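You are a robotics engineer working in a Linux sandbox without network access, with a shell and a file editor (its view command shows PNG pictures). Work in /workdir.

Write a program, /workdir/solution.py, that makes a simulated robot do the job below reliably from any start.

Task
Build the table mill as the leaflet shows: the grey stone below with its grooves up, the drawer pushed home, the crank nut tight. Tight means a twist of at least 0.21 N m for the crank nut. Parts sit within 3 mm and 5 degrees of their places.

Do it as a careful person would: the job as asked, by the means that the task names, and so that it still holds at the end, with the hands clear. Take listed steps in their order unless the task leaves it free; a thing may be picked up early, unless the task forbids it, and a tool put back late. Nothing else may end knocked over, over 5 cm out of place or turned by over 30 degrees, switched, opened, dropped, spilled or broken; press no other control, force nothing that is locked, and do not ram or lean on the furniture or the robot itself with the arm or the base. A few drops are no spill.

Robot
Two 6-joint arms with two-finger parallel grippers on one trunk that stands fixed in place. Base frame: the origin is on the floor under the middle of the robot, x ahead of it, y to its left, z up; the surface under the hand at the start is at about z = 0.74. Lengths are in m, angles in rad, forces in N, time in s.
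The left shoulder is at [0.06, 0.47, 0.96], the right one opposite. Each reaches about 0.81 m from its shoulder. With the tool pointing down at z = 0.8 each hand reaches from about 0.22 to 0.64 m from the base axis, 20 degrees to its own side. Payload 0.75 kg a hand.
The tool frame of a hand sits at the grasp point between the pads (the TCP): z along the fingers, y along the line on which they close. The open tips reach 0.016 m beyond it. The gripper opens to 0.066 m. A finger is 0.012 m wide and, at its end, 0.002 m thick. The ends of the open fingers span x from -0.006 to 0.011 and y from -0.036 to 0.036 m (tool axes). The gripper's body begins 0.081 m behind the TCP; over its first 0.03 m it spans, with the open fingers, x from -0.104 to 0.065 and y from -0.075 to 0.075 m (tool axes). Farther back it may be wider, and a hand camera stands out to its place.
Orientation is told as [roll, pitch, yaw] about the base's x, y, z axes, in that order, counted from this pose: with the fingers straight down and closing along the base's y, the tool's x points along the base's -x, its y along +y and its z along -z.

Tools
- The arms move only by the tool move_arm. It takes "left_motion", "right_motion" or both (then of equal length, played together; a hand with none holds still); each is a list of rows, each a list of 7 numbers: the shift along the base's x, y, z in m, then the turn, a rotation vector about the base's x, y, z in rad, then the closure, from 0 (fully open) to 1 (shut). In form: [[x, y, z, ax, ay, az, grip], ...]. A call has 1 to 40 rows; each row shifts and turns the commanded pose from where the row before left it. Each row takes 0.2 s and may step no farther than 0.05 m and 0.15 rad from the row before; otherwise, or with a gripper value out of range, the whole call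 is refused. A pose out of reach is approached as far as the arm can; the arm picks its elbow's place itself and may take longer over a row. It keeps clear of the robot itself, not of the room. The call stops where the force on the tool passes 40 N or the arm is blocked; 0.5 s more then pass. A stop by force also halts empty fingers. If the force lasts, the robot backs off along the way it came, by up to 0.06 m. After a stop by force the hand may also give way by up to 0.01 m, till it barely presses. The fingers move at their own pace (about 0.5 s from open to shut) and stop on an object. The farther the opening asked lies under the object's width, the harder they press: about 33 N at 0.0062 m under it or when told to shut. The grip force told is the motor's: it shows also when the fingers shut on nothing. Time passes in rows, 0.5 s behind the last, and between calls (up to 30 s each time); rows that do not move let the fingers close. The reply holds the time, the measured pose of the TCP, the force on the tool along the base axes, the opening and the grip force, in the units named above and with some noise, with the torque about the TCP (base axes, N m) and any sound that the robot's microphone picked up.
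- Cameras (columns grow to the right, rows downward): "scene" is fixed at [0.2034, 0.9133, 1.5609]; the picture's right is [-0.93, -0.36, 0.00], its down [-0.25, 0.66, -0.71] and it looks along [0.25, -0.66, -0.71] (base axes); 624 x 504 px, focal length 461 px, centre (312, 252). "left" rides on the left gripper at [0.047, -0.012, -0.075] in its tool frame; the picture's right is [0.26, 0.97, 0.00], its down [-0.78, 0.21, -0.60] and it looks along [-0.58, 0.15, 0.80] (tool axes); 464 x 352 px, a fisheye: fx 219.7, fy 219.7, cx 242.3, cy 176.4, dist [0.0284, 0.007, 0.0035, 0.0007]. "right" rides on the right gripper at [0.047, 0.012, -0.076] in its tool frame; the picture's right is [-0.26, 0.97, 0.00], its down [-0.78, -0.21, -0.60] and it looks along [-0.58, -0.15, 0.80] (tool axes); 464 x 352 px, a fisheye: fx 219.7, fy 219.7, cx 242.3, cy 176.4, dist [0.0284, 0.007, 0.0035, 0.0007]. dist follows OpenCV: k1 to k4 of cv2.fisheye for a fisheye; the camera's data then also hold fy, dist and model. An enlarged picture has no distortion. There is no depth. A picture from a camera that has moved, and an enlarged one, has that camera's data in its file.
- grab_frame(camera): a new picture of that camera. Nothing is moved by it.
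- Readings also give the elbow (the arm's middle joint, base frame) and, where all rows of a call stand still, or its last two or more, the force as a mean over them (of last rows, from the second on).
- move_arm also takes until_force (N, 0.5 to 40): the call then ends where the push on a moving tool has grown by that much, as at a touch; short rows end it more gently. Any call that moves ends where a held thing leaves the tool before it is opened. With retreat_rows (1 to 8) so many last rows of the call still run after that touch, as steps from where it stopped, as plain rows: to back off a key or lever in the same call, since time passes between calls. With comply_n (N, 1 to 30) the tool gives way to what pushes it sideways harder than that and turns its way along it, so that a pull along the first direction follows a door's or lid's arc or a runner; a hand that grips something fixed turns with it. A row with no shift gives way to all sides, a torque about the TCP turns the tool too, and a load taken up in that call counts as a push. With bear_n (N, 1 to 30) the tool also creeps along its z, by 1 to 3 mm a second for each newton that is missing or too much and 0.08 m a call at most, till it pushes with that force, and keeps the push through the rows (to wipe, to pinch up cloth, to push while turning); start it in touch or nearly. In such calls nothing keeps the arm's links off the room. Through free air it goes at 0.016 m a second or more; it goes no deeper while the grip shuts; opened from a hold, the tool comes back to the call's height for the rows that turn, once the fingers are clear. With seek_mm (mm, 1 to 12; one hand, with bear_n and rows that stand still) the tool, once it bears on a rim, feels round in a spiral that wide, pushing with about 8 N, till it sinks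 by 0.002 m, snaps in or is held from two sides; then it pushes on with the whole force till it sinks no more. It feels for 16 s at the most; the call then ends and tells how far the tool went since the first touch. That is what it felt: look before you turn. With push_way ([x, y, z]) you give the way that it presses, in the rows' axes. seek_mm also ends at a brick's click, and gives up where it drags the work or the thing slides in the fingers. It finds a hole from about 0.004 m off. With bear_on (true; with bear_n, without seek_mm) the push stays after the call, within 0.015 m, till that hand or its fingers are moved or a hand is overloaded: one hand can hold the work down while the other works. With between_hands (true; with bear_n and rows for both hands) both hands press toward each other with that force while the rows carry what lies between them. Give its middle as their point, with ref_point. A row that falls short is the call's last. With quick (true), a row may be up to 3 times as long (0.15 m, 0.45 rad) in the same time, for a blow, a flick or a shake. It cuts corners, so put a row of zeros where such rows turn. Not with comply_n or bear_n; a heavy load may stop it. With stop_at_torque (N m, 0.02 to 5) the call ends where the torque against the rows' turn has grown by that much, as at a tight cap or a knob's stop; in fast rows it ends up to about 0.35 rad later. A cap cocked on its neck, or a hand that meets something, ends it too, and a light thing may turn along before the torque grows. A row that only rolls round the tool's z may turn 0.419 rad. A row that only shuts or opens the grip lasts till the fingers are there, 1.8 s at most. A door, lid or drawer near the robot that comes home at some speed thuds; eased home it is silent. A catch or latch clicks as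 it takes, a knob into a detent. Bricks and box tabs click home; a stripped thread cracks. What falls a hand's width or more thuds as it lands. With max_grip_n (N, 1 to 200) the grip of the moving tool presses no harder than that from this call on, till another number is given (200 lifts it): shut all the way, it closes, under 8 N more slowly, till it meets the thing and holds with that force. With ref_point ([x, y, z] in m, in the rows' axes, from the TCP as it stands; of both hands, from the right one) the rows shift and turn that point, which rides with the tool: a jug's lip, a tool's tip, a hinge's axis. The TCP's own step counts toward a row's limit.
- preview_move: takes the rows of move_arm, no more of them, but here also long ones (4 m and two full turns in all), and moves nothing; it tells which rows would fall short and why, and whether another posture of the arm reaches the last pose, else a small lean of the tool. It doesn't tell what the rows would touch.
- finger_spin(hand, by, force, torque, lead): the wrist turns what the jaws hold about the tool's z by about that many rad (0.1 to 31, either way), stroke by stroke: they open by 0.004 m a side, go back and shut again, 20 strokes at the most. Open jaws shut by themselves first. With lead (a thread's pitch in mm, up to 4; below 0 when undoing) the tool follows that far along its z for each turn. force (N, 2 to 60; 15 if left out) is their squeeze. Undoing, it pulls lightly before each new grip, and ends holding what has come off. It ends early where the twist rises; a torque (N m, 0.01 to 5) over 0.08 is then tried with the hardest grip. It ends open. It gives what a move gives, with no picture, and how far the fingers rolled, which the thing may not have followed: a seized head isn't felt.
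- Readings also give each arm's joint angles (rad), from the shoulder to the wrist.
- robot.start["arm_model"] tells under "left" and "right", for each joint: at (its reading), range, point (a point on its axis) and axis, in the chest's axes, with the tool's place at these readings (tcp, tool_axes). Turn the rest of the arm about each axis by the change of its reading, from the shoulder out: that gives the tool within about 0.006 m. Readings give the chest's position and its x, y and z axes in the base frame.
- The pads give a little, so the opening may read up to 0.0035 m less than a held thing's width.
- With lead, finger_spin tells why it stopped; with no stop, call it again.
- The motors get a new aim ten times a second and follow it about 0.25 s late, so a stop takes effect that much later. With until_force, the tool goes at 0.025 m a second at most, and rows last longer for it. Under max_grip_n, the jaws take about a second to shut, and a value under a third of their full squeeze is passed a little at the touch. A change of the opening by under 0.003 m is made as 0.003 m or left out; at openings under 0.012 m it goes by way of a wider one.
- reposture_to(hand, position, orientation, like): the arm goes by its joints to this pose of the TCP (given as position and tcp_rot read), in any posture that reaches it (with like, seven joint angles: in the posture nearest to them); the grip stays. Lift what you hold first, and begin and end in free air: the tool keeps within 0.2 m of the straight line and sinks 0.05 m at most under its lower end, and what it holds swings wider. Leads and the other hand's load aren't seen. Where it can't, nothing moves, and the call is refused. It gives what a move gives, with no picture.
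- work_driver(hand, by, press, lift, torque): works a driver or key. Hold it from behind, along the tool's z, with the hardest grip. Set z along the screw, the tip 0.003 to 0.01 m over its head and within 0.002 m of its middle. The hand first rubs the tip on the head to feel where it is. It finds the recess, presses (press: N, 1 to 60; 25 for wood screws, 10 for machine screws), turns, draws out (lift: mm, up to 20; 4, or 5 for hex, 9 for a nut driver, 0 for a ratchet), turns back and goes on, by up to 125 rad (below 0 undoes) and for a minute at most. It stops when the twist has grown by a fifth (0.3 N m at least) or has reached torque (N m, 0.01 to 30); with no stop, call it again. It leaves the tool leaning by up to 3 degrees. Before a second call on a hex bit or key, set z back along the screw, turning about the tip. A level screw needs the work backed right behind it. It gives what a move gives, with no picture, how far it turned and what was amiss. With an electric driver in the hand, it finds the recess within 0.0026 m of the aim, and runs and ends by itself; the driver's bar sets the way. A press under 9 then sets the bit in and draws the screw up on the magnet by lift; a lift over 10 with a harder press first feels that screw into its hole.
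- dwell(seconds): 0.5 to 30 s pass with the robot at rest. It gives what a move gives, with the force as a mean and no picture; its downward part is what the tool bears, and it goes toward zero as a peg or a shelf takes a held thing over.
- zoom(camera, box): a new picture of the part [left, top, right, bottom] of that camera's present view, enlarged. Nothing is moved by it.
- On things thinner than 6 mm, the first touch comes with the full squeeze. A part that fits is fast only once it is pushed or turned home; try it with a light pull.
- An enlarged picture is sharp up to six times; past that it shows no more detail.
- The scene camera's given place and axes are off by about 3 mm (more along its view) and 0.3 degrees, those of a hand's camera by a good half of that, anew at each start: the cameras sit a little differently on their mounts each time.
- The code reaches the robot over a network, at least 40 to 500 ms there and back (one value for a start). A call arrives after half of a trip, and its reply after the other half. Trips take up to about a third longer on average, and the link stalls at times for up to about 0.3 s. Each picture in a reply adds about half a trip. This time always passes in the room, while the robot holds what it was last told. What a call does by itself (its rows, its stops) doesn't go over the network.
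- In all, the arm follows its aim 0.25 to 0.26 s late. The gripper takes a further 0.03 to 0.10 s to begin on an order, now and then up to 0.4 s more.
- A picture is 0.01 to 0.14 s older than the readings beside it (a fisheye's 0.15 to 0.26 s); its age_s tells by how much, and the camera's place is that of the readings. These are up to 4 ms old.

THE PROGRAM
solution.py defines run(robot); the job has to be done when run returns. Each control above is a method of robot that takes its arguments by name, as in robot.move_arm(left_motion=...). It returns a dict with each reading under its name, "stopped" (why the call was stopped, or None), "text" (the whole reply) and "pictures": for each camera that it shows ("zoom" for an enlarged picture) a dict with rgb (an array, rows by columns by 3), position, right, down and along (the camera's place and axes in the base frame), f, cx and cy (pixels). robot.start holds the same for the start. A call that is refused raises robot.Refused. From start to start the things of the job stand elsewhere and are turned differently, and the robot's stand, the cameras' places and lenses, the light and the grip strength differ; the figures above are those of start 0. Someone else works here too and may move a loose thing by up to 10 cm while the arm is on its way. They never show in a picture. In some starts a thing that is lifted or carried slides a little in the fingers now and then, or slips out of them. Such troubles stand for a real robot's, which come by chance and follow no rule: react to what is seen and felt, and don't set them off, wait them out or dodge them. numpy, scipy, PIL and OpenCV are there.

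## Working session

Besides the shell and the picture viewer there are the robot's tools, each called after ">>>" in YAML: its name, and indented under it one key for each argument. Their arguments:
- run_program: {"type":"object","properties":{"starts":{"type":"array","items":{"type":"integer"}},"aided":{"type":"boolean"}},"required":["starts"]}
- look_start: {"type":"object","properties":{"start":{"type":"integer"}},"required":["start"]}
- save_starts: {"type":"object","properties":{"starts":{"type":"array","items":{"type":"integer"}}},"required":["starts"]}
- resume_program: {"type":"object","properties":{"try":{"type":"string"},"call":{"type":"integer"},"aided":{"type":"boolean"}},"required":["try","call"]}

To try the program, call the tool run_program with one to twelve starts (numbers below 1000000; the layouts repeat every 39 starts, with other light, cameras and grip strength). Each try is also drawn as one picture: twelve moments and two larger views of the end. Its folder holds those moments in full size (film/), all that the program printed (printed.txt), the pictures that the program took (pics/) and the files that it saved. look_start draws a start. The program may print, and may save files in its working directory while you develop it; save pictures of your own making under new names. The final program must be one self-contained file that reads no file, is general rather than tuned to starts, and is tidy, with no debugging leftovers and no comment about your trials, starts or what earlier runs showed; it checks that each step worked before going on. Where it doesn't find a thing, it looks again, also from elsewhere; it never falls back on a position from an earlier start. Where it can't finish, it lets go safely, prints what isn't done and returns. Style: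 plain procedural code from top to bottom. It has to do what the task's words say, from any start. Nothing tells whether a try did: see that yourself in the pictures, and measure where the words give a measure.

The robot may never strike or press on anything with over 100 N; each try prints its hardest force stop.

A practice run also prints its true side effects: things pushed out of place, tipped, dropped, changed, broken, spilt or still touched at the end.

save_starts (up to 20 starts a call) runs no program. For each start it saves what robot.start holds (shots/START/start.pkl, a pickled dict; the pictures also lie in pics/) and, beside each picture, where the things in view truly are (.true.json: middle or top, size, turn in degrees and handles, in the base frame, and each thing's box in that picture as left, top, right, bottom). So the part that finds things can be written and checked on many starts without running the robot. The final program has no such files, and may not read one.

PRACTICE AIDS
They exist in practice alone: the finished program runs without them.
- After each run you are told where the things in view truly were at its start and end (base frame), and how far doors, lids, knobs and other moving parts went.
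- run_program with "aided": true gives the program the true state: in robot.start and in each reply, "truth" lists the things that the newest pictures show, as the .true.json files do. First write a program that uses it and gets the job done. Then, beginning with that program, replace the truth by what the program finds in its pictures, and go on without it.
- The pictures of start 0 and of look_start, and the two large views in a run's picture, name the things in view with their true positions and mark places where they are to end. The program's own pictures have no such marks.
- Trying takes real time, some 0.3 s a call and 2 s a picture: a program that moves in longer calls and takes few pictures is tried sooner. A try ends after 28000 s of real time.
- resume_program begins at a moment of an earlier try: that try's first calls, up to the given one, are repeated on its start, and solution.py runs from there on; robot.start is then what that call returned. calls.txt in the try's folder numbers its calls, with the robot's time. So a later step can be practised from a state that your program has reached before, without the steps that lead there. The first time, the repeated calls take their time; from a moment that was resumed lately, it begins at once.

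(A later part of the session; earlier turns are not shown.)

```bash
cd /workdir; cat src/60_plan.py; cat src/80_job.py
```

```text
# ---------------------------------------------------------------- room and reach

LEAST = np.array([-2.2, -1.2, 0.50, -2.6, 0.15, -2.95])
MOST = np.array([2.2, 1.19, 2.85, 2.6, 2.12, 2.95])
EASE = np.array([0.2, 0.1, 0.15, 0.3, 0.12, 0.15])      # how far from its limits a joint is at ease
BACK_OFF = 0.045


def tree(m):
    if 'tree' not in m:
        m['tree'] = cKDTree(dots(m, 0.375 * m['grain']))
    return m['tree']


def off_platform(points):
    """How far the points are from the robot's own platform, less the margin that the arms keep from it."""
    out = points[..., [0, 2]] - [0.18, 0.83]
    return norm(np.maximum(out, 0)) - 0.014


def gap(moving, fixed, most=0.012, floor=False):
    """The least distance, up to most, between two lists of bodies; with floor, also to table, mat and platform."""
    points = [apply(T, dots(m, m['grain'])) for m, T in moving]
    sizes = [np.full(len(p), 0.4 * m['grain'] - 0.5 * MM) for p, (m, _) in zip(points, moving)]
    centres = np.array([apply(T, m['centre']) for m, T in moving])
    radii = np.array([m['radius'] for m, _ in moving])
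    if floor:
        for p, size in zip(points, sizes):
            if p[:, 2].min() < MAT_TOP + most + size[0]:
                under = np.hypot(p[:, 2] - MAT_TOP, norm(beyond_mat(p)))
                most = min(most, np.minimum(under, p[:, 2] - TABLE_TOP).min() - size[0])
            most = min(most, off_platform(p).min())
    for m, T in fixed:
        near = np.nonzero(norm(centres - apply(T, m['centre'])) < radii + m['radius'] + most)[0]
        if len(near) and most > 0:
            p = (np.concatenate([points[i] for i in near]) - T[:3, 3]) @ T[:3, :3]
            size = np.concatenate([sizes[i] for i in near])
            close = (np.abs(p - m['centre']) - m['half']).max(1) < most + size
            if close.any():
                distance = tree(m).query(p[close], distance_upper_bound=most + size[close].max())[0]
                most = min(most, (distance - size[close]).min())
    return most


def fixed_bodies(*but):
    return all_but('mat', *but) + [(PEDESTAL, pose(arm['shoulder'])) for arm in ARM.values()]


def strain(hand, T):
    """How awkward it is for the arm to hold each pose; infinite where it can't."""
    q = joints_for(hand, T)
    room = np.minimum(q - LEAST, MOST - q)
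    cost = 5 * np.exp(-np.abs(room) / EASE).sum(-1) + 0.1 * q[..., 3] ** 2 + 0.02 * q[..., 5] ** 2
    return np.where((room > 0).all(-1), cost, np.inf)


def cheapest(costs, check, tries):
    """The option with the least sum of its cost and of what check(index) adds, which is dear to ask.
    check returns a cost and a result; so does this. After setbacks the choice is varied by RIG['whim']."""
    ranks = costs + RIG['whim'] * np.random.default_rng(round(10 * RIG['whim'])).random(costs.shape)
    least, best = np.inf, (np.inf, None)
    for i in np.argsort(ranks, axis=None)[:tries]:
        if ranks.flat[i] >= least - 0.15:
            break
        more, result = check(*np.unravel_index(i, costs.shape))
        if ranks.flat[i] + more < least:
            least, best = ranks.flat[i] + more, (costs.flat[i] + more, result)
    return best


def tightness(distance):
    return 6 * np.exp(-distance / (2.5 * MM)) if distance > 1.2 * MM else np.inf


# ---------------------------------------------------------------- grasps

def twins(name):
    """The turns that leave a part looking the same."""
    fold = FOLD[kind(name)]
    return np.array([pose(R=rot_z(2 * np.pi * k / fold)) for k in range(fold)])


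def jaw_range(points, side, half):
    """How far in and out one finger can go from this half opening, and how far up it it first touches."""
    x, y, up = points[:, 0] / MM, side * points[:, 1] / MM, 16 - points[:, 2] / MM
    on = (up > 0) & (up < 97) & (x > np.maximum(-1.6 - 0.365 * up, -28)) & (x < np.minimum(8.5 + 0.22 * up, 29))
    inner, outer = y[on] - np.minimum(0.1 * up[on], 6), y[on] - np.minimum(1 + 0.47 * up[on], 27)
    within = outer < half
    if not within.any():
        return np.inf, 0, 0
    first = np.where(within, inner, -np.inf).argmax()
    return inner[first], outer[~within].min(initial=33), up[on][first]


def grasps(name):
    """The ways to hold a part: the tool's pose in the part's frame, the width, the opening, and a cost."""
    m = MESH[kind(name)]
    if 'grasps' in m:
        return m['grasps']
    found = []
    for centre, heading_, width, depth, cost in PINCHES[kind(name)]:
        centre = np.array(centre) * MM
        points = tree(m).data[norm(tree(m).data - centre) < 0.105]
        y, across = (UP, np.array([1.0, 0, 0])) if heading_ is None else (rot_z(heading_ * DEG)[:, 0], -UP)
        for angle in np.arange(-180, 180, 7.5) * DEG:
            for closing in (y, -y):
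                z = rot(y * angle) @ across
                G = pose(centre, np.c_[np.cross(closing, z), closing, z]) @ pose([-2.5 * MM, 0, (depth - 16) * MM])
                local = apply(inv(G), points)
                (a, a_out, a_up), (b, b_out, b_up) = [jaw_range(local, side, width / 2 + 3) for side in (1, -1)]
                spare = min(a_out - a, b_out - b)
                if abs(a + b - width) > 3.5 or max(a_up, b_up) > 26 or spare < 3.5:
                    continue
                G = G @ pose([0, (a - b) / 2 * MM, 0])
                opening = (a + b + 2 * min(0.55 * spare if spare < 12 else spare, 7)) * MM
                if gap(hand_bodies(G, opening)[4:], [(m, np.eye(4))]) > 4 * MM:
                    found.append((G, (a + b) * MM, opening, cost + 4 * np.exp(-spare / 3)))
    m['grasps'] = dict(zip(('G', 'width', 'opening', 'cost'), map(np.array, zip(*found))))
    return m['grasps']


def alike(name, i):
    """Which grasps are much the same as grasp i."""
    G = grasps(name)['G']
    off = G - twins(name)[:, None] @ G[i]
    return ((norm(off[..., :3, 3]) < 0.014) & (norm(off[..., :3, 2]) < 0.3) & (norm(off[..., :3, 0]) < 1)).any(0)


def tilt_cost(name, T):
    return (6.0 if name in HEAVY else 1.0) * np.arccos(np.clip(-T[..., 2, 2], -1, 1)) ** 2


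def over_floor(T):
    """Whether the hand, roughly, stays off the table and the platform at each pose."""
    corners = np.array([(x, side * y, z) for x, y, z in ((3, 2, 16), (65, 24, -70), (-105, 23, -81), (0, 76, -81))
                        for side in (-1, 1)]) * MM
    points = np.swapaxes(T[..., :3, :3] @ corners.T + T[..., :3, 3:], -1, -2)
    return np.minimum(points[..., 2] - TABLE_TOP, off_platform(points)).min(-1) > 1 * MM


def hold_costs(hand, name, T, rise):
    """The cost of holding the part with the tool at each pose, and that much higher."""
    cost = np.maximum(strain(hand, T), strain(hand, shifted(T, rise * UP))) + tilt_cost(name, T)
    return np.where(over_floor(T), cost, np.inf)


def way_out(hand, T, opening, part, others):
    """The best way for the open hand to leave T or come to it: a cost for its narrowness, and the shift."""
    fore = link_bodies(hand, joints_for(hand, T))[1:]
    here = gap(hand_bodies(T, opening) + fore, others, floor=True)
    best = np.inf, None
    for length, extra in ((BACK_OFF, 0), (1.7 * BACK_OFF, 4)):
        for away in length * np.array([unit(UP - T[:3, 2]), UP, -T[:3, 2]]):
            start = extra + 0.3 * strain(hand, shifted(T, away))
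            cost, least, near = start + tightness(here), here, 2.5 * MM
            if cost < best[0] - 0.2 and gap(hand_bodies(shifted(T, away), opening), [part]) > 5 * MM:
                for share in (0.15, 0.4, 0.7, 1):
                    if cost < best[0] - 0.2:
                        bodies = hand_bodies(shifted(T, share * away), opening)
                        least, near = gap(bodies, others, least, True), gap(bodies, [part], near)
                        cost = start + tightness(least) + min(tightness(near + 1 * MM) - tightness(3.5 * MM), 10)
                if cost < best[0] - 0.2:
                    best = cost, away
    return best


def hold_of(hand):
    return ARM[hand]['in_hand'], ARM[hand]['width']


def plan_setting(hand, name, seats, rise, hold=None, hover=0.0):
    """How the hand can lower the part from that high onto one of the seats, or to hover over it, and leave.
    hold: the part's pose in the hand and its width there, if not the present ones."""
    in_hand, width = hold or hold_of(hand)
    T = shifted(seats, hover * UP) @ inv(in_hand)
    others = fixed_bodies(name)

    def check(k):
        part = MESH[kind(name)], T[k] @ in_hand
        for spare in (0.011, 0.007, 0.004):
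            opening = np.clip(width + spare, 0.0125, FULL_OPENING)
            if gap(hand_bodies(T[k], opening)[:4], others, 3 * MM) == 3 * MM:
                break
        cost, away = way_out(hand, T[k], opening, part, others)
        if cost < np.inf:
            cost += tightness(min(gap(hand_bodies(shifted(T[k], share * rise * UP), width), others)
                                  for share in (0.3, 0.65, 1))) / 2
        return cost, dict(seat=seats[k], opening=opening, away=away)

    return cheapest(hold_costs(hand, name, T, rise), check, 8)


def finishing(name, seats, rise):
    """For each hand and grasp, the cost of setting the part on a seat: a lower bound, and a way to ask exactly."""
    g = grasps(name)
    bound = {hand: hold_costs(hand, name, seats[:, None] @ g['G'], rise).min(0) + g['cost'] for hand in ARM}
    known = {}

    def exactly(hand, i):
        if (hand, i) not in known:
            known[hand, i] = plan_setting(hand, name, seats, rise, (inv(g['G'][i]), g['width'][i]))[0] + g['cost'][i]
        return known[hand, i]

    return bound, exactly


def plan_taking(hand, name, i, at, others):
    """How the hand can take the part, which lies at that pose, with grasp i."""
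    g = grasps(name)
    T = at @ twins(name) @ g['G'][i]

    def check(k):
        cost, away = way_out(hand, T[k], g['opening'][i], (MESH[kind(name)], at), others)
        return cost, dict(hand=hand, G=inv(at) @ T[k], width=g['width'][i], opening=g['opening'][i], away=away)

    return cheapest(hold_costs(hand, name, T, 0.04), check, 10)


def taking_bounds(hand, name, at):
    """Lower bounds of plan_taking's cost for poses of the part (first axes) and grasps (last axis)."""
    T = at[..., None, None, :, :] @ (twins(name)[:, None] @ grasps(name)['G'])
    return hold_costs(hand, name, T, 0.04).min(-2)


def plan_direct(name, at, finish, tries=60):
    """The best way to take the part so that the same hand can set it in its place."""
    bound, exactly = finish
    hands, others = list(ARM), fixed_bodies(name)
    costs = np.array([taking_bounds(hand, name, at) + bound[hand] for hand in hands])

    def check(h, i):
        cost, taking = plan_taking(hands[h], name, i, at, others)
        return cost + (exactly(hands[h], i) if taking else 0) - costs[h, i], taking

    return cheapest(costs, check, tries)


def plan_handover(giver, name, finish, hold):
    """Where in the air the other hand can take the part over so that it can then set it in its place."""
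    (bound, exactly), (in_hand, width) = finish, hold
    taker, g, m = OTHER[giver], grasps(name), MESH[kind(name)]
    useful = [i for i in np.argsort(bound[taker])[:70] if bound[taker][i] < bound[taker].min() + 3]
    if not useful:
        return np.inf, None
    side, opening = 1 if giver == 'left' else -1, min(width + 0.012, FULL_OPENING)
    tools = np.array([pose([x, side * y, z], pointing(side * az, tilt, roll))
                      for x, y, z in ((0.30, 0.04, 1.0), (0.36, 0.06, 1.04)) for az in (-110, -85, -60, -35)
                      for tilt in (15, 40, 65) for roll in range(0, 360, 45)])
    giving = strain(giver, tools) + 0.5 * np.array([lean(T @ in_hand) for T in tools]) ** 2
    holds = (twins(name)[::2 if FOLD[kind(name)] == ROUND else 1, None] @ g['G'][useful]).reshape(-1, 4, 4)
    which = np.tile(useful, len(holds) // len(useful))
    own = hand_bodies(inv(in_hand), opening)
    backs = np.array([[0, 0, -20], [0, 0, -95], [-75, 0, -100], [0, 60, -95], [0, -60, -95]]) * MM
    apart = norm((holds[:, None, :3, :3] @ backs[..., None])[..., None, :, 0] + holds[:, None, None, :3, 3]
                 - apply(inv(in_hand), backs)).min((1, 2))
    crowding = np.where(apart > 0.04, 8 * np.exp(-apart / 0.04), np.inf)
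    costs = giving[:, None] + strain(taker, (tools @ in_hand)[:, None] @ holds) + bound[taker][which] + crowding
    others, between = fixed_bodies(name), {}

    def check(t, k):
        i, at = which[k], tools[t] @ in_hand
        if k not in between:
            between[k] = min(gap(hand_bodies(holds[k] @ pose([0, 0, -back]), g['opening'][i]), own, 0.04)
                             for back in (0, 0.02))
        if between[k] < 0.012 or exactly(taker, i) == np.inf:
            return np.inf, None
        T = at @ holds[k]
        first = hand_bodies(tools[t], opening) + link_bodies(giver, joints_for(giver, tools[t]))[1:]
        second = hand_bodies(T, g['opening'][i]) + link_bodies(taker, joints_for(taker, T))[1:]
        if gap(first + second + [(m, at)], others, 0.04, True) < 0.035:
            return np.inf, None
        coming, away = way_out(taker, T, g['opening'][i], (m, at), first)
        leaving, back = way_out(giver, tools[t], opening, (m, at), second)
        cost = coming + leaving + exactly(taker, i) - bound[taker][i] + 8 * np.exp(-between[k] / 0.012)
        return cost, dict(tool=tools[t], opening=opening, away=back,
                          taking=dict(hand=taker, G=holds[k], width=g['width'][i], opening=g['opening'][i], away=away))

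    costs[costs > np.partition(costs, 2, axis=0)[2]] = np.inf
    return cheapest(costs, check, 300)


def leg_stands():
    """The holes in which a leg can stand: those of the rack, then those of the base."""
    return np.array([PLACE['rack'] @ pose([0, 0.075 - 0.05 * k, 0]) for k in range(4)]
                    + [PLACE['base'] @ pose(np.array([x, y, 45]) * MM) for x, y in LEG_HOLES])


def free_spots(name, reach):
    """Spots on the mat with that much room round them, and a cost for the want of more."""
    spots = grid(apply(PLACE['mat'], [-0.07, -0.1, 0]), 0.42, 0.03)
    rim = np.array([R[:, 0] for R in QUARTERS]) * reach * 0.8
    spots = spots[norm(beyond_mat(spots[:, None] + rim)).max(1) == 0]
    taken = cKDTree(np.concatenate([apply(T, dots(body, 8 * MM)) for body, T in fixed_bodies(name)])[:, :2])
    room = taken.query(spots[:, :2])[0] - reach
    return spots[room > 0.005], 3 * np.exp(-room[room > 0.005] / 0.015)


def free_places(name):
    """Where the part can be put down upright (turns, places), and a cost for the want of room there."""
    m = MESH[kind(name)]
    if kind(name) in ('leg', 'spindle'):
        filled = [T[:3, 3] for body, T in all_but(name) if body is m]
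        holes = leg_stands() if kind(name) == 'leg' else [PLACE['block']]
        holes = [T for T in holes if all(norm(T[:3, 3] - p) > 0.01 for p in filled)]
        return np.array(holes).reshape(-1, 4, 4) @ twins(name)[:, None], 3
    spots, crowding = free_spots(name, norm(m['V'][:, :2] - m['mass_centre'][:2]).max())
< truncated lines 309-395 >
...]) + link_bodies(hand, q)[1:] + held


def plan_way(hand, goal):
    """Postures through which the arm gets to the goal clear of everything; None if none are found.
    Routes are grown from both ends, first upward and toward the shoulder, then at random, until two can be joined."""
    start = ARM[hand]['q']
    others = fixed_bodies(ARM[hand]['held']) + arm_bodies(OTHER[hand])
    ends = [(q, gap(load_bodies(hand, q), others, 0.03, True)) for q in (start, goal)]
    rng = np.random.default_rng(round(10 * RIG['whim']))

    def clear(a, b, margin):
        for share in rng.permutation(np.linspace(0, 1, int(stretch(hand, a, b) / 0.015) + 2)[1:]):
            q = a + share * (b - a)
            need = min(margin, *[0.8 * room - 1 * MM + 0.25 * stretch(hand, q, end) for end, room in ends])
            if need > 0 and gap(load_bodies(hand, q), others, need, True) < need:
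                return False
        return True

    def drawn_back(q, up, back, scatter):
        T = shifted(chain(hand, q)[0], scatter * rng.normal(size=3) * [0.05, 0.05, 0])
        for pull in np.arange(back, back + 0.2, 0.02):
            drawn = solve(hand, T[:3, 3] + up * UP - pull * rot_z(q[0])[:, 0], T[:3, :3])
            if drawn[2] > min(q[2], 0.7):
                break
        drawn[3:] += scatter * rng.normal(size=3) * [0.1, 0.1, 0.2]
        return np.clip(drawn, np.minimum(LEAST, q), np.maximum(MOST, q))

    def length(route):
        return sum(stretch(hand, a, b) for a, b in zip(route, route[1:]))

    if clear(start, goal, 0.028):
        return [goal]
    shifts = [(up, back) for up in (0.01, 0.03, 0.07, 0.12, 0.18, 0.25) for back in (0, 0.06, 0.14)]
    outward, inward, tried = [[start]], [[goal]], set()
    for attempt, margin in enumerate((0.028, 0.028, 0.024, 0.02, 0.016, 0.016, 0.012, 0.012)):
        for routes in (outward, inward):
            stems = [routes[rng.integers(len(routes)) * (rng.random() < 0.5)] for _ in shifts]
            grown = [stem + [drawn_back(stem[-1], *shift, attempt > 0)] for stem, shift in zip(stems, shifts)]
            routes += [route for route in grown if clear(*route[-2:], margin)]
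        ways = {(i, k): a + b[::-1] for i, a in enumerate(outward) for k, b in enumerate(inward) if (i, k) not in tried}
        for i, k in sorted(ways, key=lambda pair: length(ways[pair]))[:350]:
            tried.add((i, k))
            if clear(outward[i][-1], inward[k][-1], margin):
                return ways[i, k][1:]
    return None


def posed_bodies(hand, poses, width):
    """The bodies of the hand and forearm at each of the poses."""
    return [body for T in poses for body in hand_bodies(T, width) + link_bodies(hand, joints_for(hand, T))]


def plan_lookout(hand, points, busy, sight, steep=0.45):
    """A pose, well clear of the busy bodies, from which the hand's camera sees the points from across that sight,
    looking down about so steeply (the sine)."""
    target, arm = points.mean(0), ARM[hand]
    turns = np.array([pointing(az, tilt, roll) for az in range(-150, 151, 15) for tilt in (0, 15, 30, 50)
                      for roll in (0, 90, 180, 270)])
    looks = turns @ [-0.68, 0, 0.73]
    distances = np.array([0.22, 0.28, 0.35, 0.45])[:, None]
    T = np.tile(np.eye(4), (len(distances), len(turns), 1, 1))
    T[..., :3, :3] = turns
    T[..., :3, 3] = target - distances[..., None] * looks - turns @ arm['mount'][:3, 3]
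    costs = (strain(hand, T) + 5 * distances + 2 * (looks @ sight) ** 2 + 4 * (looks[:, 2] + steep) ** 2
             + 0.3 * norm(joints_for(hand, T) - arm['q']))
    costs[T[..., 2, 3] < MAT_TOP + (0.16 if missing() else 0.09)] = np.inf
    others = fixed_bodies() + busy

    def check(d, k):
        bodies = posed_bodies(hand, [T[d, k]], FULL_OPENING)
        if gap(bodies[:6] + bodies[7:], others, 0.05, True) < 0.05:
            return np.inf, None
        unseen = hidden(apply(T[d, k], arm['mount'][:3, 3]), points, others).mean()
        return 4 * unseen + hidden(RIG['scene']['T'][:3, 3], points, bodies).mean(), T[d, k]

    return cheapest(costs, check, 150)[1]


# ---------------------------------------------------------------- keeping track

LOOKS = [((0.34, 0.42, 0.96), 0, 0.1, 0), ((0.46, 0.44, 0.96), 0, 0.25, -1.3), ((0.50, 0.24, 0.97), -0.45, 0.45, 0),
         ((0.40, 0.12, 0.98), -1.3, 0.35, 0), ((0.33, 0.20, 0.98), -0.7, 0.0, 1.3)]


def look_round(hand):
    """Takes the hand over its half of the mat, and learns the errors of its camera and arm. Returns the pictures."""
    side, arm, pics = 1 if hand == 'left' else -1, ARM[hand], []
    for k, (p, az, tilt, roll) in enumerate(LOOKS):
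        arm['grip'] = 0.0 if k % 2 == 0 else 0.5
        R = rot_z(side * az) @ rot_y(-tilt) @ TOOL_DOWN @ rot_z(side * roll)
        travel(hand, pose(np.multiply(p, [1, side, 1]), R))
        pics.append((snap(hand), arm['width'], arm['q']))
    calibrate_mount(hand, [(pic, width) for pic, width, _ in pics])
    for pic, width, q in pics:
        arm['width'] = width
        take_reading(hand, chain(hand, q)[0])
        pic.update(T=lens_of(hand)['T'], robot=robot_in_view(hand))
        pic['sure'] = calibrate(pic)
    go_home(hand)
    return [with_areas(pic) for pic, _, _ in pics if pic['sure']]


def review(names, pics):
    """Measures the parts anew, and forgets the places of those that the pictures don't bear out."""
    for name in names:
        near = [pic for pic in pics if shows(pic, middle(name))]
        if near and not measure(name, near, lying_prior(name, PLACE[name]), enough=0):
            forget(name)


def look_down(centre):
    """Pictures of that square of the table from the nearer free hand, past its shut and its open fingers."""
    hand = min(ARM, key=lambda h: norm(ARM[h]['shoulder'] - centre) + bool(ARM[h]['held']))
    T = plan_lookout(hand, grid(centre, 0.7 * TILE, 0.03), arm_bodies(OTHER[hand]), np.zeros(3), 0.9)
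    vias = None if T is None or ARM[hand]['held'] else plan_way(hand, joints_for(hand, T))
    if vias is None:
        return []
    pass_through(hand, vias)
    pics = []
    for opening in (0.013, FULL_OPENING):
        set_opening(hand, opening)
        pics.append(snap(hand))
        calibrate(pics[-1])
    return [with_areas(pic) for pic in pics]


def search(pics):
    """Looks for the missing parts in the pictures, then square by square, also from nearby and for fallen ones."""
    doubtful = find_in(pics)
    last_seen = [RIG['lost'].get(name, PLACE['base'])[:3, 3] for name in missing()]
    for centre in sorted(tile_centres(), key=lambda c: min((norm(c - p) for p in last_seen), default=0)):
        if missing():
            pics = pics + look_down(centre)
            here = [dict(pic, areas=[area for area in pic['areas'] if norm(area[0] - centre) < TILE]) for pic in pics]
            here = [pic for pic in here if pic['areas']]
            doubtful += find_in(here, fallen=True)
    accept(doubtful, 0.28)


def survey():
    """Finds the base and all parts, and gets to know the cameras and arms."""
    for hand, arm in ARM.items():
        choose_home(hand)
        follow(hand, np.linspace(arm['q'], joints_for(hand, arm['home']), 24)[1:])
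    PLACE.clear()
    find_kit()
    tiles = scene_tiles()
    calibrate_scene(tiles)
    PLACE.update({f'leg{k + 1}': T for k, T in enumerate(leg_stands()[:4])}, spindle=PLACE['block'])
    found = find_in(tiles)
    pics = tiles + look_round('left') + look_round('right')
    found = [judged(name, T, pics) for merit, T, name in found if merit > 0.15]
    for _, _, name in found:
        PLACE.pop(name, None)
    accept(found)
    review(loose(), pics)
    search(pics)


def astray():
    """The mounted parts that the scene camera ought to see in their places, and doesn't. The crank can only turn."""
    pic = snap('scene', apply(PLACE['base'], [-0.02, -0.03, 0.1]), 0.19)
    fits = {name: align([pic], bodies_of([name]), all_but(name), middle(name), spread_of(1 * MM, 0.01), 0)
            for name in RIG['mounted'] if name != 'crank'}
    return [name for name, fit in fits.items()
            if fit['count'] >= 60 and fit['score'] < 0.25 and share_seen('scene', name) > 0.2]


def inspect():
    """Strikes off the mounted parts that are not to be seen in their places even with both arms out of the way."""
    if astray():
        for hand in ARM:
            go_home(hand)
        find_base()
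        for name in astray():
            RIG['mounted'].remove(name)
            forget(name)


def take_stock():
    """Gets the hands clear, and finds out anew what they hold and where everything is."""
    for hand, arm in ARM.items():
        if arm['held'] and arm['width'] < SHUT:
            forget(arm['held'])
            arm['held'] = None
        for _ in range(4):
            if gap(load_bodies(hand, arm['q']), fixed_bodies(arm['held']), 0.02, True) < 0.015:
                lift(hand, 0.025)
        if not arm['held']:
            go_home(hand)
    find_base()
    inspect()
    for hand, arm in ARM.items():
        if arm['held']:
            try:
                check_hold(hand, ['scene'])
            except Setback:
                put_away(hand)
                go_home(hand)
    tiles = scene_tiles()
    review([name for name in loose() if share_seen('scene', name) > 0.5], tiles)
    search(tiles)


def all_in_place():
    """Whether the loose parts that the scene camera sees still lie where they did."""
    pics = [snap('scene', apply(PLACE['mat'], [-0.05, y, 0]), 0.27) for y in (-0.27, 0.27)]
    for name in loose():
        near = [pic for pic in pics if pic and shows(pic, middle(name))]
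        if near and share_seen('scene', name) > 0.7:
            prior = lying_prior(name, PLACE[name])
            if (fitted(name, PLACE[name], near, prior, middle(name), 0)[0] < 0.45
                    and not measure(name, views(name, None, ['scene']), prior)):
                return False
    return True


# ---------------------------------------------------------------- the job

def sits(name, seat, share=0.75):
    """Whether the part is at that seat, to this share of the 3 mm and 5 degrees that the task allows."""
    centre = MESH[kind(name)]['centre']
    off = difference(PLACE[name] @ pose(centre), seat @ pose(centre))
    fold = FOLD[kind(name)]
    yaw = 0 if fold == ROUND else wrap(heading((inv(seat) @ PLACE[name])[:3, 0]), 2 * np.pi / fold)
    yaw *= 1.4 if name == 'crank' else 1    # some play is kept for the work on the nut
    return norm(off[:3] * [1, 1, 0.7]) < share * 3 * MM and np.hypot(yaw, lean(PLACE[name])) < share * 5 * DEG


def is_set(name, share=0.75):
    """Whether the part has been set in its place: the drawer anywhere on its runners, the nut on its stud."""
    if name not in PLACE or holder(name):
        return False
    off = (inv(seat_of(name)) @ PLACE[name])[:3, 3]
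    if name == 'nut':
        return norm(off[:2]) < 2.5 * MM and off[2] < 3.5 * MM and lean(PLACE['nut']) < 0.1
    if name == 'drawer':
        return -0.01 < off[0] < 0.08 and sits(name, seat_of(name) @ pose([off[0], 0, 0]), 1.2)
    return sits(name, seat_of(name), share)


def bearer_offset(name, seat):
    """How far aside of the seat the tips stand over which the part has to go."""
    if name not in BEARERS:
        return 0
    things, height = BEARERS[name]
    return (np.mean([apply(PLACE[thing], height * MM * UP) for thing in things], 0) - seat[:3, 3]) * [1, 1, 0]


def mount(name):
    """Gets the part onto its seat, by way of the other hand or of a stop on the mat if need be."""
    clear, entry = np.array(STEPS[name][1:]) * MM
    if not all_in_place():
        take_stock()
    tries = 0
    for move in range(12):
        if name not in PLACE:
            raise Setback(f'the {kind(name)} is not to be found')
        seat, hand = seat_of(name), holder(name)
        seats, rise = seat @ twins(name), clear + 0.02
        if hand is None:
            if is_set(name, 0.7 + 0.1 * tries + 0.1 * RIG['whim']):
                return
            PLACE[name] = resting(name)
            taking = plan_fetching(name, seats, rise)[1]
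            if taking is None:
                del PLACE[name]
                raise Setback(f'no hand can get at the {kind(name)}')
            take(name, taking, max(0.045, rise * (norm((PLACE[name] - seat)[:2, 3]) < 0.02)))
            continue
        cost, plan = plan_setting(hand, name, seats, rise)
        other, passing = plan_passing(hand, name, finishing(name, seats, rise)) if cost > 12 else (np.inf, None)
        other += 1 + move
        if other < cost and 'taking' in passing:
            hand_over(hand, passing)
        elif other < cost:
            set_down(hand, passing, *[dict(leg=15, spindle=25).get(kind(name), 5) * MM] * 2)
        elif plan:
            set_down(hand, plan, clear, entry, bearer_offset(name, seat))
            tries += not holder(name)
            check_base()
        else:
            put_away(hand)
            raise Setback(f'the {kind(name)} had to be laid down again')
    raise Setback(f'the {kind(name)} does not come to sit right')


def fit_drawer():
    if not is_set('drawer'):
        mount('drawer')
    for tries in range(6):
        plan = plan_push()
        push_drawer(*plan) if plan else clear_runners()
        if sits('drawer', on_base(DRAWER_HOME), 0.7 + 0.04 * tries):
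            return
    raise Setback('the drawer does not go home')


def undone():
    return [name for name in STEPS if name not in RIG['mounted']] + ([] if RIG['tight'] else ['tightening'])


def next_step():
    """Does the first of the leaflet's steps that is still to be done, and looks the mill over."""
    name = undone()[0]
    for hand, arm in ARM.items():
        if arm['held'] not in (None, name):
            put_away(hand)
    if name == 'tightening':
        RIG['tight'] = tighten()
        if not RIG['tight']:
            turn_crank()
        for hand in ARM:
            go_home(hand)
    else:
        fit_drawer() if name == 'drawer' else mount(name)
        RIG['mounted'].append(name)
    inspect()


def persist(step):
    """Tries a step until it works, taking stock after each setback. Returns whether it did."""
    for attempt in range(9):
        RIG['whim'] = 0.5 * attempt
        try:
            if attempt and step is not survey:
                take_stock()
            if undone():
                step()
            return True
        except (Setback, RIG['robot'].Refused) as setback:
            print(f'Trying anew: {setback}.')
    return False


def run(robot):
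    connect(robot)
    for step in [survey] + [next_step] * (len(STEPS) + 8):
        if not undone() or not persist(step):
            break
    for hand, arm in ARM.items():
        with suppress(Setback, robot.Refused):
            if arm['held']:
                put_away(hand)
            go_home(hand)
    print('Not done: ' + ', '.join(undone()) + '.' if undone() else 'The mill is built and its nut is tight.')
```

```bash
cd /workdir; sed -n 300,400p src/60_plan.py; cat src/50_look.py
```

```text
def free_places(name):
    """Where the part can be put down upright (turns, places), and a cost for the want of room there."""
    m = MESH[kind(name)]
    if kind(name) in ('leg', 'spindle'):
        filled = [T[:3, 3] for body, T in all_but(name) if body is m]
        holes = leg_stands() if kind(name) == 'leg' else [PLACE['block']]
        holes = [T for T in holes if all(norm(T[:3, 3] - p) > 0.01 for p in filled)]
        return np.array(holes).reshape(-1, 4, 4) @ twins(name)[:, None], 3
    spots, crowding = free_spots(name, norm(m['V'][:, :2] - m['mass_centre'][:2]).max())
    return np.array([laid(m, rot_z(yaw * DEG), spots) for yaw in range(0, 360, 30)]), crowding


def plan_staging(hand, name, finish, hold):
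    """Where the hand can put the part down so that it can be taken anew and set in its place."""
    (seats, crowding), in_hand = free_places(name), hold[0]
    if not seats.size:
        return np.inf, None
    setting = hold_costs(hand, name, seats @ inv(in_hand), 0.04) + crowding
    best = np.argsort(setting, axis=0)[:2]
    seats = np.take_along_axis(seats, best[..., None, None], 0).reshape(-1, 4, 4)
    setting = np.take_along_axis(setting, best, 0).ravel()
    bounds = np.array([min((taking_bounds(h, name, seat) + finish[0][h]).min() for h in ARM) if cost < 8 else np.inf
                       for seat, cost in zip(seats, setting)])

    def check(k):
        cost, plan = plan_setting(hand, name, seats[k:k + 1], 0.04, hold, 2 * MM)
        if plan:
            cost += plan_direct(name, seats[k], finish, 20)[0] - bounds[k]
        return cost - hold_costs(hand, name, seats[k] @ inv(in_hand), 0.04), plan

    return cheapest(setting + bounds, check, 6)


def plan_passing(hand, name, finish, hold=None):
    """The better of handing the part over and of putting it down for a new grasp."""
    hold = hold or hold_of(hand)
    cost, plan = plan_handover(hand, name, finish, hold)
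    if cost > 8:
        staged, staging = plan_staging(hand, name, finish, hold)
        if staged < cost:
            return staged, staging
    return cost, plan


def plan_laying(hand, name, hold):
    """Where on the mat the hand can lay the part down, as upright and as near to the other hand as may be."""
    m = MESH[kind(name)]
    spots, crowding = free_spots(name, m['radius'] + 0.01)
    lies = rests(name) + [PLACE[name][:3, :3]]
    seats = np.array([laid(m, rot_z(yaw * DEG) @ lie, spots) for lie in lies for yaw in range(0, 360, 30)])
    costs = (hold_costs(hand, name, seats @ inv(hold[0]), 0.05) + crowding + 4 * (1 - seats[..., 2, 2])
             + 12 * np.maximum(norm(spots - ARM[OTHER[hand]]['shoulder']) - 0.6, 0))

    def check(i, k):
        cost, plan = plan_setting(hand, name, seats[i, k:k + 1], 0.05, hold, 8 * MM)
        return cost - hold_costs(hand, name, seats[i, k] @ inv(hold[0]), 0.05), plan

    return cheapest(costs, check, 60)


def plan_fetching(name, seats, rise):
    """How to take the part from where it lies: for one hand's work if that is easy enough, else to pass it on, and
    failing that to lay it down another way."""
    finish = finishing(name, seats, rise)
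    best = plan_direct(name, PLACE[name], finish)
    if best[0] < 9:
        return best
    hands, others, g = list(ARM), fixed_bodies(name), grasps(name)
    costs = np.array([taking_bounds(hand, name, PLACE[name]) + g['cost'] for hand in hands])
    costs += 0.8 * np.random.default_rng(0).random(costs.shape)
    asked, useless = 0, np.zeros(costs.shape, bool)
    for h, i in zip(*np.unravel_index(np.argsort(costs, axis=None)[:400], costs.shape)):
        if costs[h, i] + 4 > best[0] or asked >= (5 if best[0] < 30 else 14):
            break
        cost, taking = (np.inf, None) if useless[h, i] else plan_taking(hands[h], name, i, PLACE[name], others)
        if cost + 4 < best[0]:
            hold = inv(taking['G']), taking['width']
            onward = plan_passing(hands[h], name, finish, hold)[0]
            if min(onward, best[0]) > 30:
                onward = 30 + plan_laying(hands[h], name, hold)[0]
            cost += g['cost'][i] + onward + 1
            asked += 1
            useless[h] |= alike(name, i) & (cost > 16)
            if cost < best[0]:
                best = cost, taking
    return best


# ---------------------------------------------------------------- ways through the air

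def load_bodies(hand, q):
    """What of the arm can run into things, with the part that it holds."""
    arm = ARM[hand]
    T = tool_pose(hand, q)
    held = [(MESH[kind(arm['held'])], T @ arm['in_hand'])] if arm['held'] else []
    return hand_bodies(T, arm['width']) + link_bodies(hand, q)[1:] + held


def plan_way(hand, goal):
    """Postures through which the arm gets to the goal clear of everything; None if none are found.
    Routes are grown from both ends, first upward and toward the shoulder, then at random, until two can be joined."""


# ---------------------------------------------------------------- looking

FIXTURES = ('base', 'mat', 'rack', 'block')


def kind(name):
    return name.rstrip('1234')


def bodies_of(names):
    return [(MESH[kind(name)], PLACE[name]) for name in names]


def all_but(*names):
    return bodies_of(name for name in PLACE if name not in names)


def holder(name):
    return next((hand for hand, arm in ARM.items() if arm['held'] == name), None)


def loose():
    return [name for name in STEPS if name in PLACE and name not in RIG['mounted'] and not holder(name)]


def forget(name):
    RIG['lost'][name] = PLACE.pop(name)


def middle(name):
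    return apply(PLACE[name], MESH[kind(name)]['centre'])


def robot_in_view(camera):
    """The robot's bodies that can hide something from that camera."""
    found = [(PEDESTAL, pose(arm['shoulder'])) for arm in ARM.values()]
    for hand, arm in ARM.items():
        found += hand_bodies(tool_pose(hand), arm['width'], False) if hand == camera else arm_bodies(hand)
    return found


def lens_of(camera):
    """A stand-in for the picture that the camera would take now."""
    if camera == 'scene':
        return RIG['scene']
    return dict(ARM[camera]['lens'], T=tool_pose(camera) @ ARM[camera]['mount'])


def snap(camera, target=None, radius=0.0):
    """A new picture, enlarged round the target if one is given. None if the target is out of view."""
    if target is None:
        pic = picture(RIG['robot'].grab_frame(camera=camera)['pictures'][camera])
    else:
        lens = lens_of(camera)
        size = np.array(lens['valid'].shape[::-1])
        if not in_view(lens, target):
            return None
        u = project(lens, target)
        half = np.maximum(radius / norm(target - lens['T'][:3, 3]) * lens['f'] * size / size[1], size / 12)
        frame = np.r_[np.maximum(u - half, 0), np.minimum(u + half, size)]
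        pic = picture(RIG['robot'].zoom(camera=camera, box=frame.tolist())['pictures']['zoom'])
    if camera != 'scene':
        take_reading(camera, pic['T'] @ inv(ARM[camera]['told_mount']))
    pic.update(T=lens_of(camera)['T'], camera=camera, robot=robot_in_view(camera))
    return pic


def calibrate(pic, unsure=()):
    """Finds from the things at rest where a hand's camera truly was, and so the errors of its arm."""
    hand, arm = pic['camera'], ARM[pic['camera']]
    unsure = [name for name in PLACE if name in unsure or holder(name)]
    T = tool_pose(hand)
    at = T[:3, 3]
    J = np.c_[jacobian(hand, arm['q'] + arm['error'][:6], at - arm['error'][6:9]), np.eye(6, 3),
              np.r_[T[:3, :3], np.zeros((3, 3))], np.eye(6)]
    C = J @ arm['doubt'] @ J.T
    prior = np.linalg.cholesky(C)
    fit = align([pic], all_but(*unsure), bodies_of(unsure), at, prior, enough=0.42)
    if fit['score'] < 0.25 or fit['support'] < 20:
        return False
    gain, info = arm['doubt'] @ J.T, fit['info'] / 3
    arm['error'] = arm['error'] - gain @ np.linalg.solve(C, prior @ fit['z'])
    arm['doubt'] = arm['doubt'] - gain @ np.linalg.solve(np.eye(6) + info @ C, info) @ gain.T
    arm['doubt'] = (arm['doubt'] + arm['doubt'].T) / 2
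    carry_along(hand)
    pic.update(T=lens_of(hand)['T'], robot=robot_in_view(hand))
    return True


def calibrate_mount(hand, shots):
    """Finds from the fingertips how the camera sits on the hand. shots: pairs of picture and opening."""
    mount = ARM[hand]['mount']
    for width in sorted({round(w, 3) for _, w in shots}, reverse=True):
        pics = [dict(pic, T=mount, robot=[]) for pic, w in shots if round(w, 3) == width]
        tips = hand_bodies(np.eye(4), width)[0:4:2]
        fit = align(pics, tips, [], mount[:3, 3], spread_of(1.8 * MM, 0.003))
        if fit['score'] > 0.3:
            mount = inv(fit['motion']) @ mount
    ARM[hand]['mount'] = mount


def share_seen(camera, name):
    """How much of the thing nothing hides from that camera."""
    lens = lens_of(camera)
    points = apply(PLACE[name], dots(MESH[kind(name)], 6 * MM))
    covered = hidden(lens['T'][:3, 3], points, all_but(name) + robot_in_view(camera))
    return np.mean(~covered & in_view(lens, points))


def views(name, hand, cameras=()):
    """Pictures of a thing from the hand at work, if any, and, enlarged, from those other cameras that see it."""
    pics = []
    if hand:
        pics.append(snap(hand))
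        calibrate(pics[0], [name])
    for camera in cameras:
        if share_seen(camera, name) > 0.15:
            pic = snap(camera, middle(name), MESH[kind(name)]['radius'] + 0.045)
            if pic and (camera == 'scene' or calibrate(pic, [name])):
                pics.append(pic)
    return pics


def check_base():
    """Sees how far the base, with what is on it, has slid. Returns whether it was made out."""
    names = ['base'] + RIG['mounted']
    pic = snap('scene', apply(PLACE['base'], [-0.02, -0.03, 0.05]), 0.16)
    for widen in (1, 4, 12):
        fit = align([pic], bodies_of(names), all_but(*names), PLACE['base'][:3, 3],
                    widen * spread_of([3 * MM, 3 * MM, 0], [0, 0, 0.015]), enough=0.5)
        if fit['score'] > 0.45 and fit['count'] > 150:
            PLACE.update({name: fit['motion'] @ PLACE[name] for name in names})
            return True
    return False


def fitted(name, T, pics, prior, centre, enough):
    """The thing's best pose near T, and how well the pictures bear it out."""
    fit = align(pics, [(MESH[kind(name)], T)], all_but(name), centre, prior, enough)
    return fit['score'] * min(fit['count'] / 30, 1), fit['motion'] @ T


def facing(name, T, pics):
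    """The pose T; for the drawer, which looks alike from both ends, turned round if its knob is seen so."""
    def knob_seen(X):
        fit = refine(pics, [(MESH['knob'], X)], all_but('drawer') + [(MESH['drawer'], X)], X[:3, 3],
                     spread_of(0.3 * MM, 0), np.zeros(6), (1.2,))
        return fit['support'] - 0.25 * fit['count']

    turned, margin = T @ pose([13.6 * MM, 0, 0], HALF_TURN), 8 if holder(name) else 2
    return turned if name == 'drawer' and knob_seen(turned) > knob_seen(T) + margin else T


def measure(name, pics, prior, centre=None, enough=0.66, motions=()):
    """Fits a thing to the pictures, and notes its new pose if it agrees with them. Where it agrees poorly, the fit
    is tried again farther afield, also after each of the motions; but only a held thing may turn up far away."""
    centre = middle(name) if centre is None else centre
    score, T = fitted(name, PLACE[name], pics, prior, centre, enough)
    if score < 0.5:
        far = max((fitted(name, motion @ PLACE[name], pics, 4 * prior, centre, 1) for motion in (np.eye(4), *motions)),
                  key=lambda f: f[0])
        way = norm(apply(far[1], MESH[kind(name)]['centre']) - middle(name))
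        if far[0] > max(score + 0.06, 0.45) and (holder(name) or way < 0.014):
            score, T = far
    if score < 0.36:
        return False
    PLACE[name] = facing(name, T, pics) if len(pics) > 1 else T
    if holder(name):
        ARM[holder(name)]['in_hand'] = inv(tool_pose(holder(name))) @ PLACE[name]
    return True


def confirm(name, hand, cameras, prior):
    """Measures a thing that ought to be there; if those cameras don't make it out, with the others alone."""
    if not (measure(name, views(name, hand, cameras), prior)
            or measure(name, views(name, None, [OTHER[hand], 'scene']), prior)):
        if not holder(name) and name not in RIG['mounted']:
            forget(name)
        raise Setback(f'the {kind(name)} is not where it should be')
```

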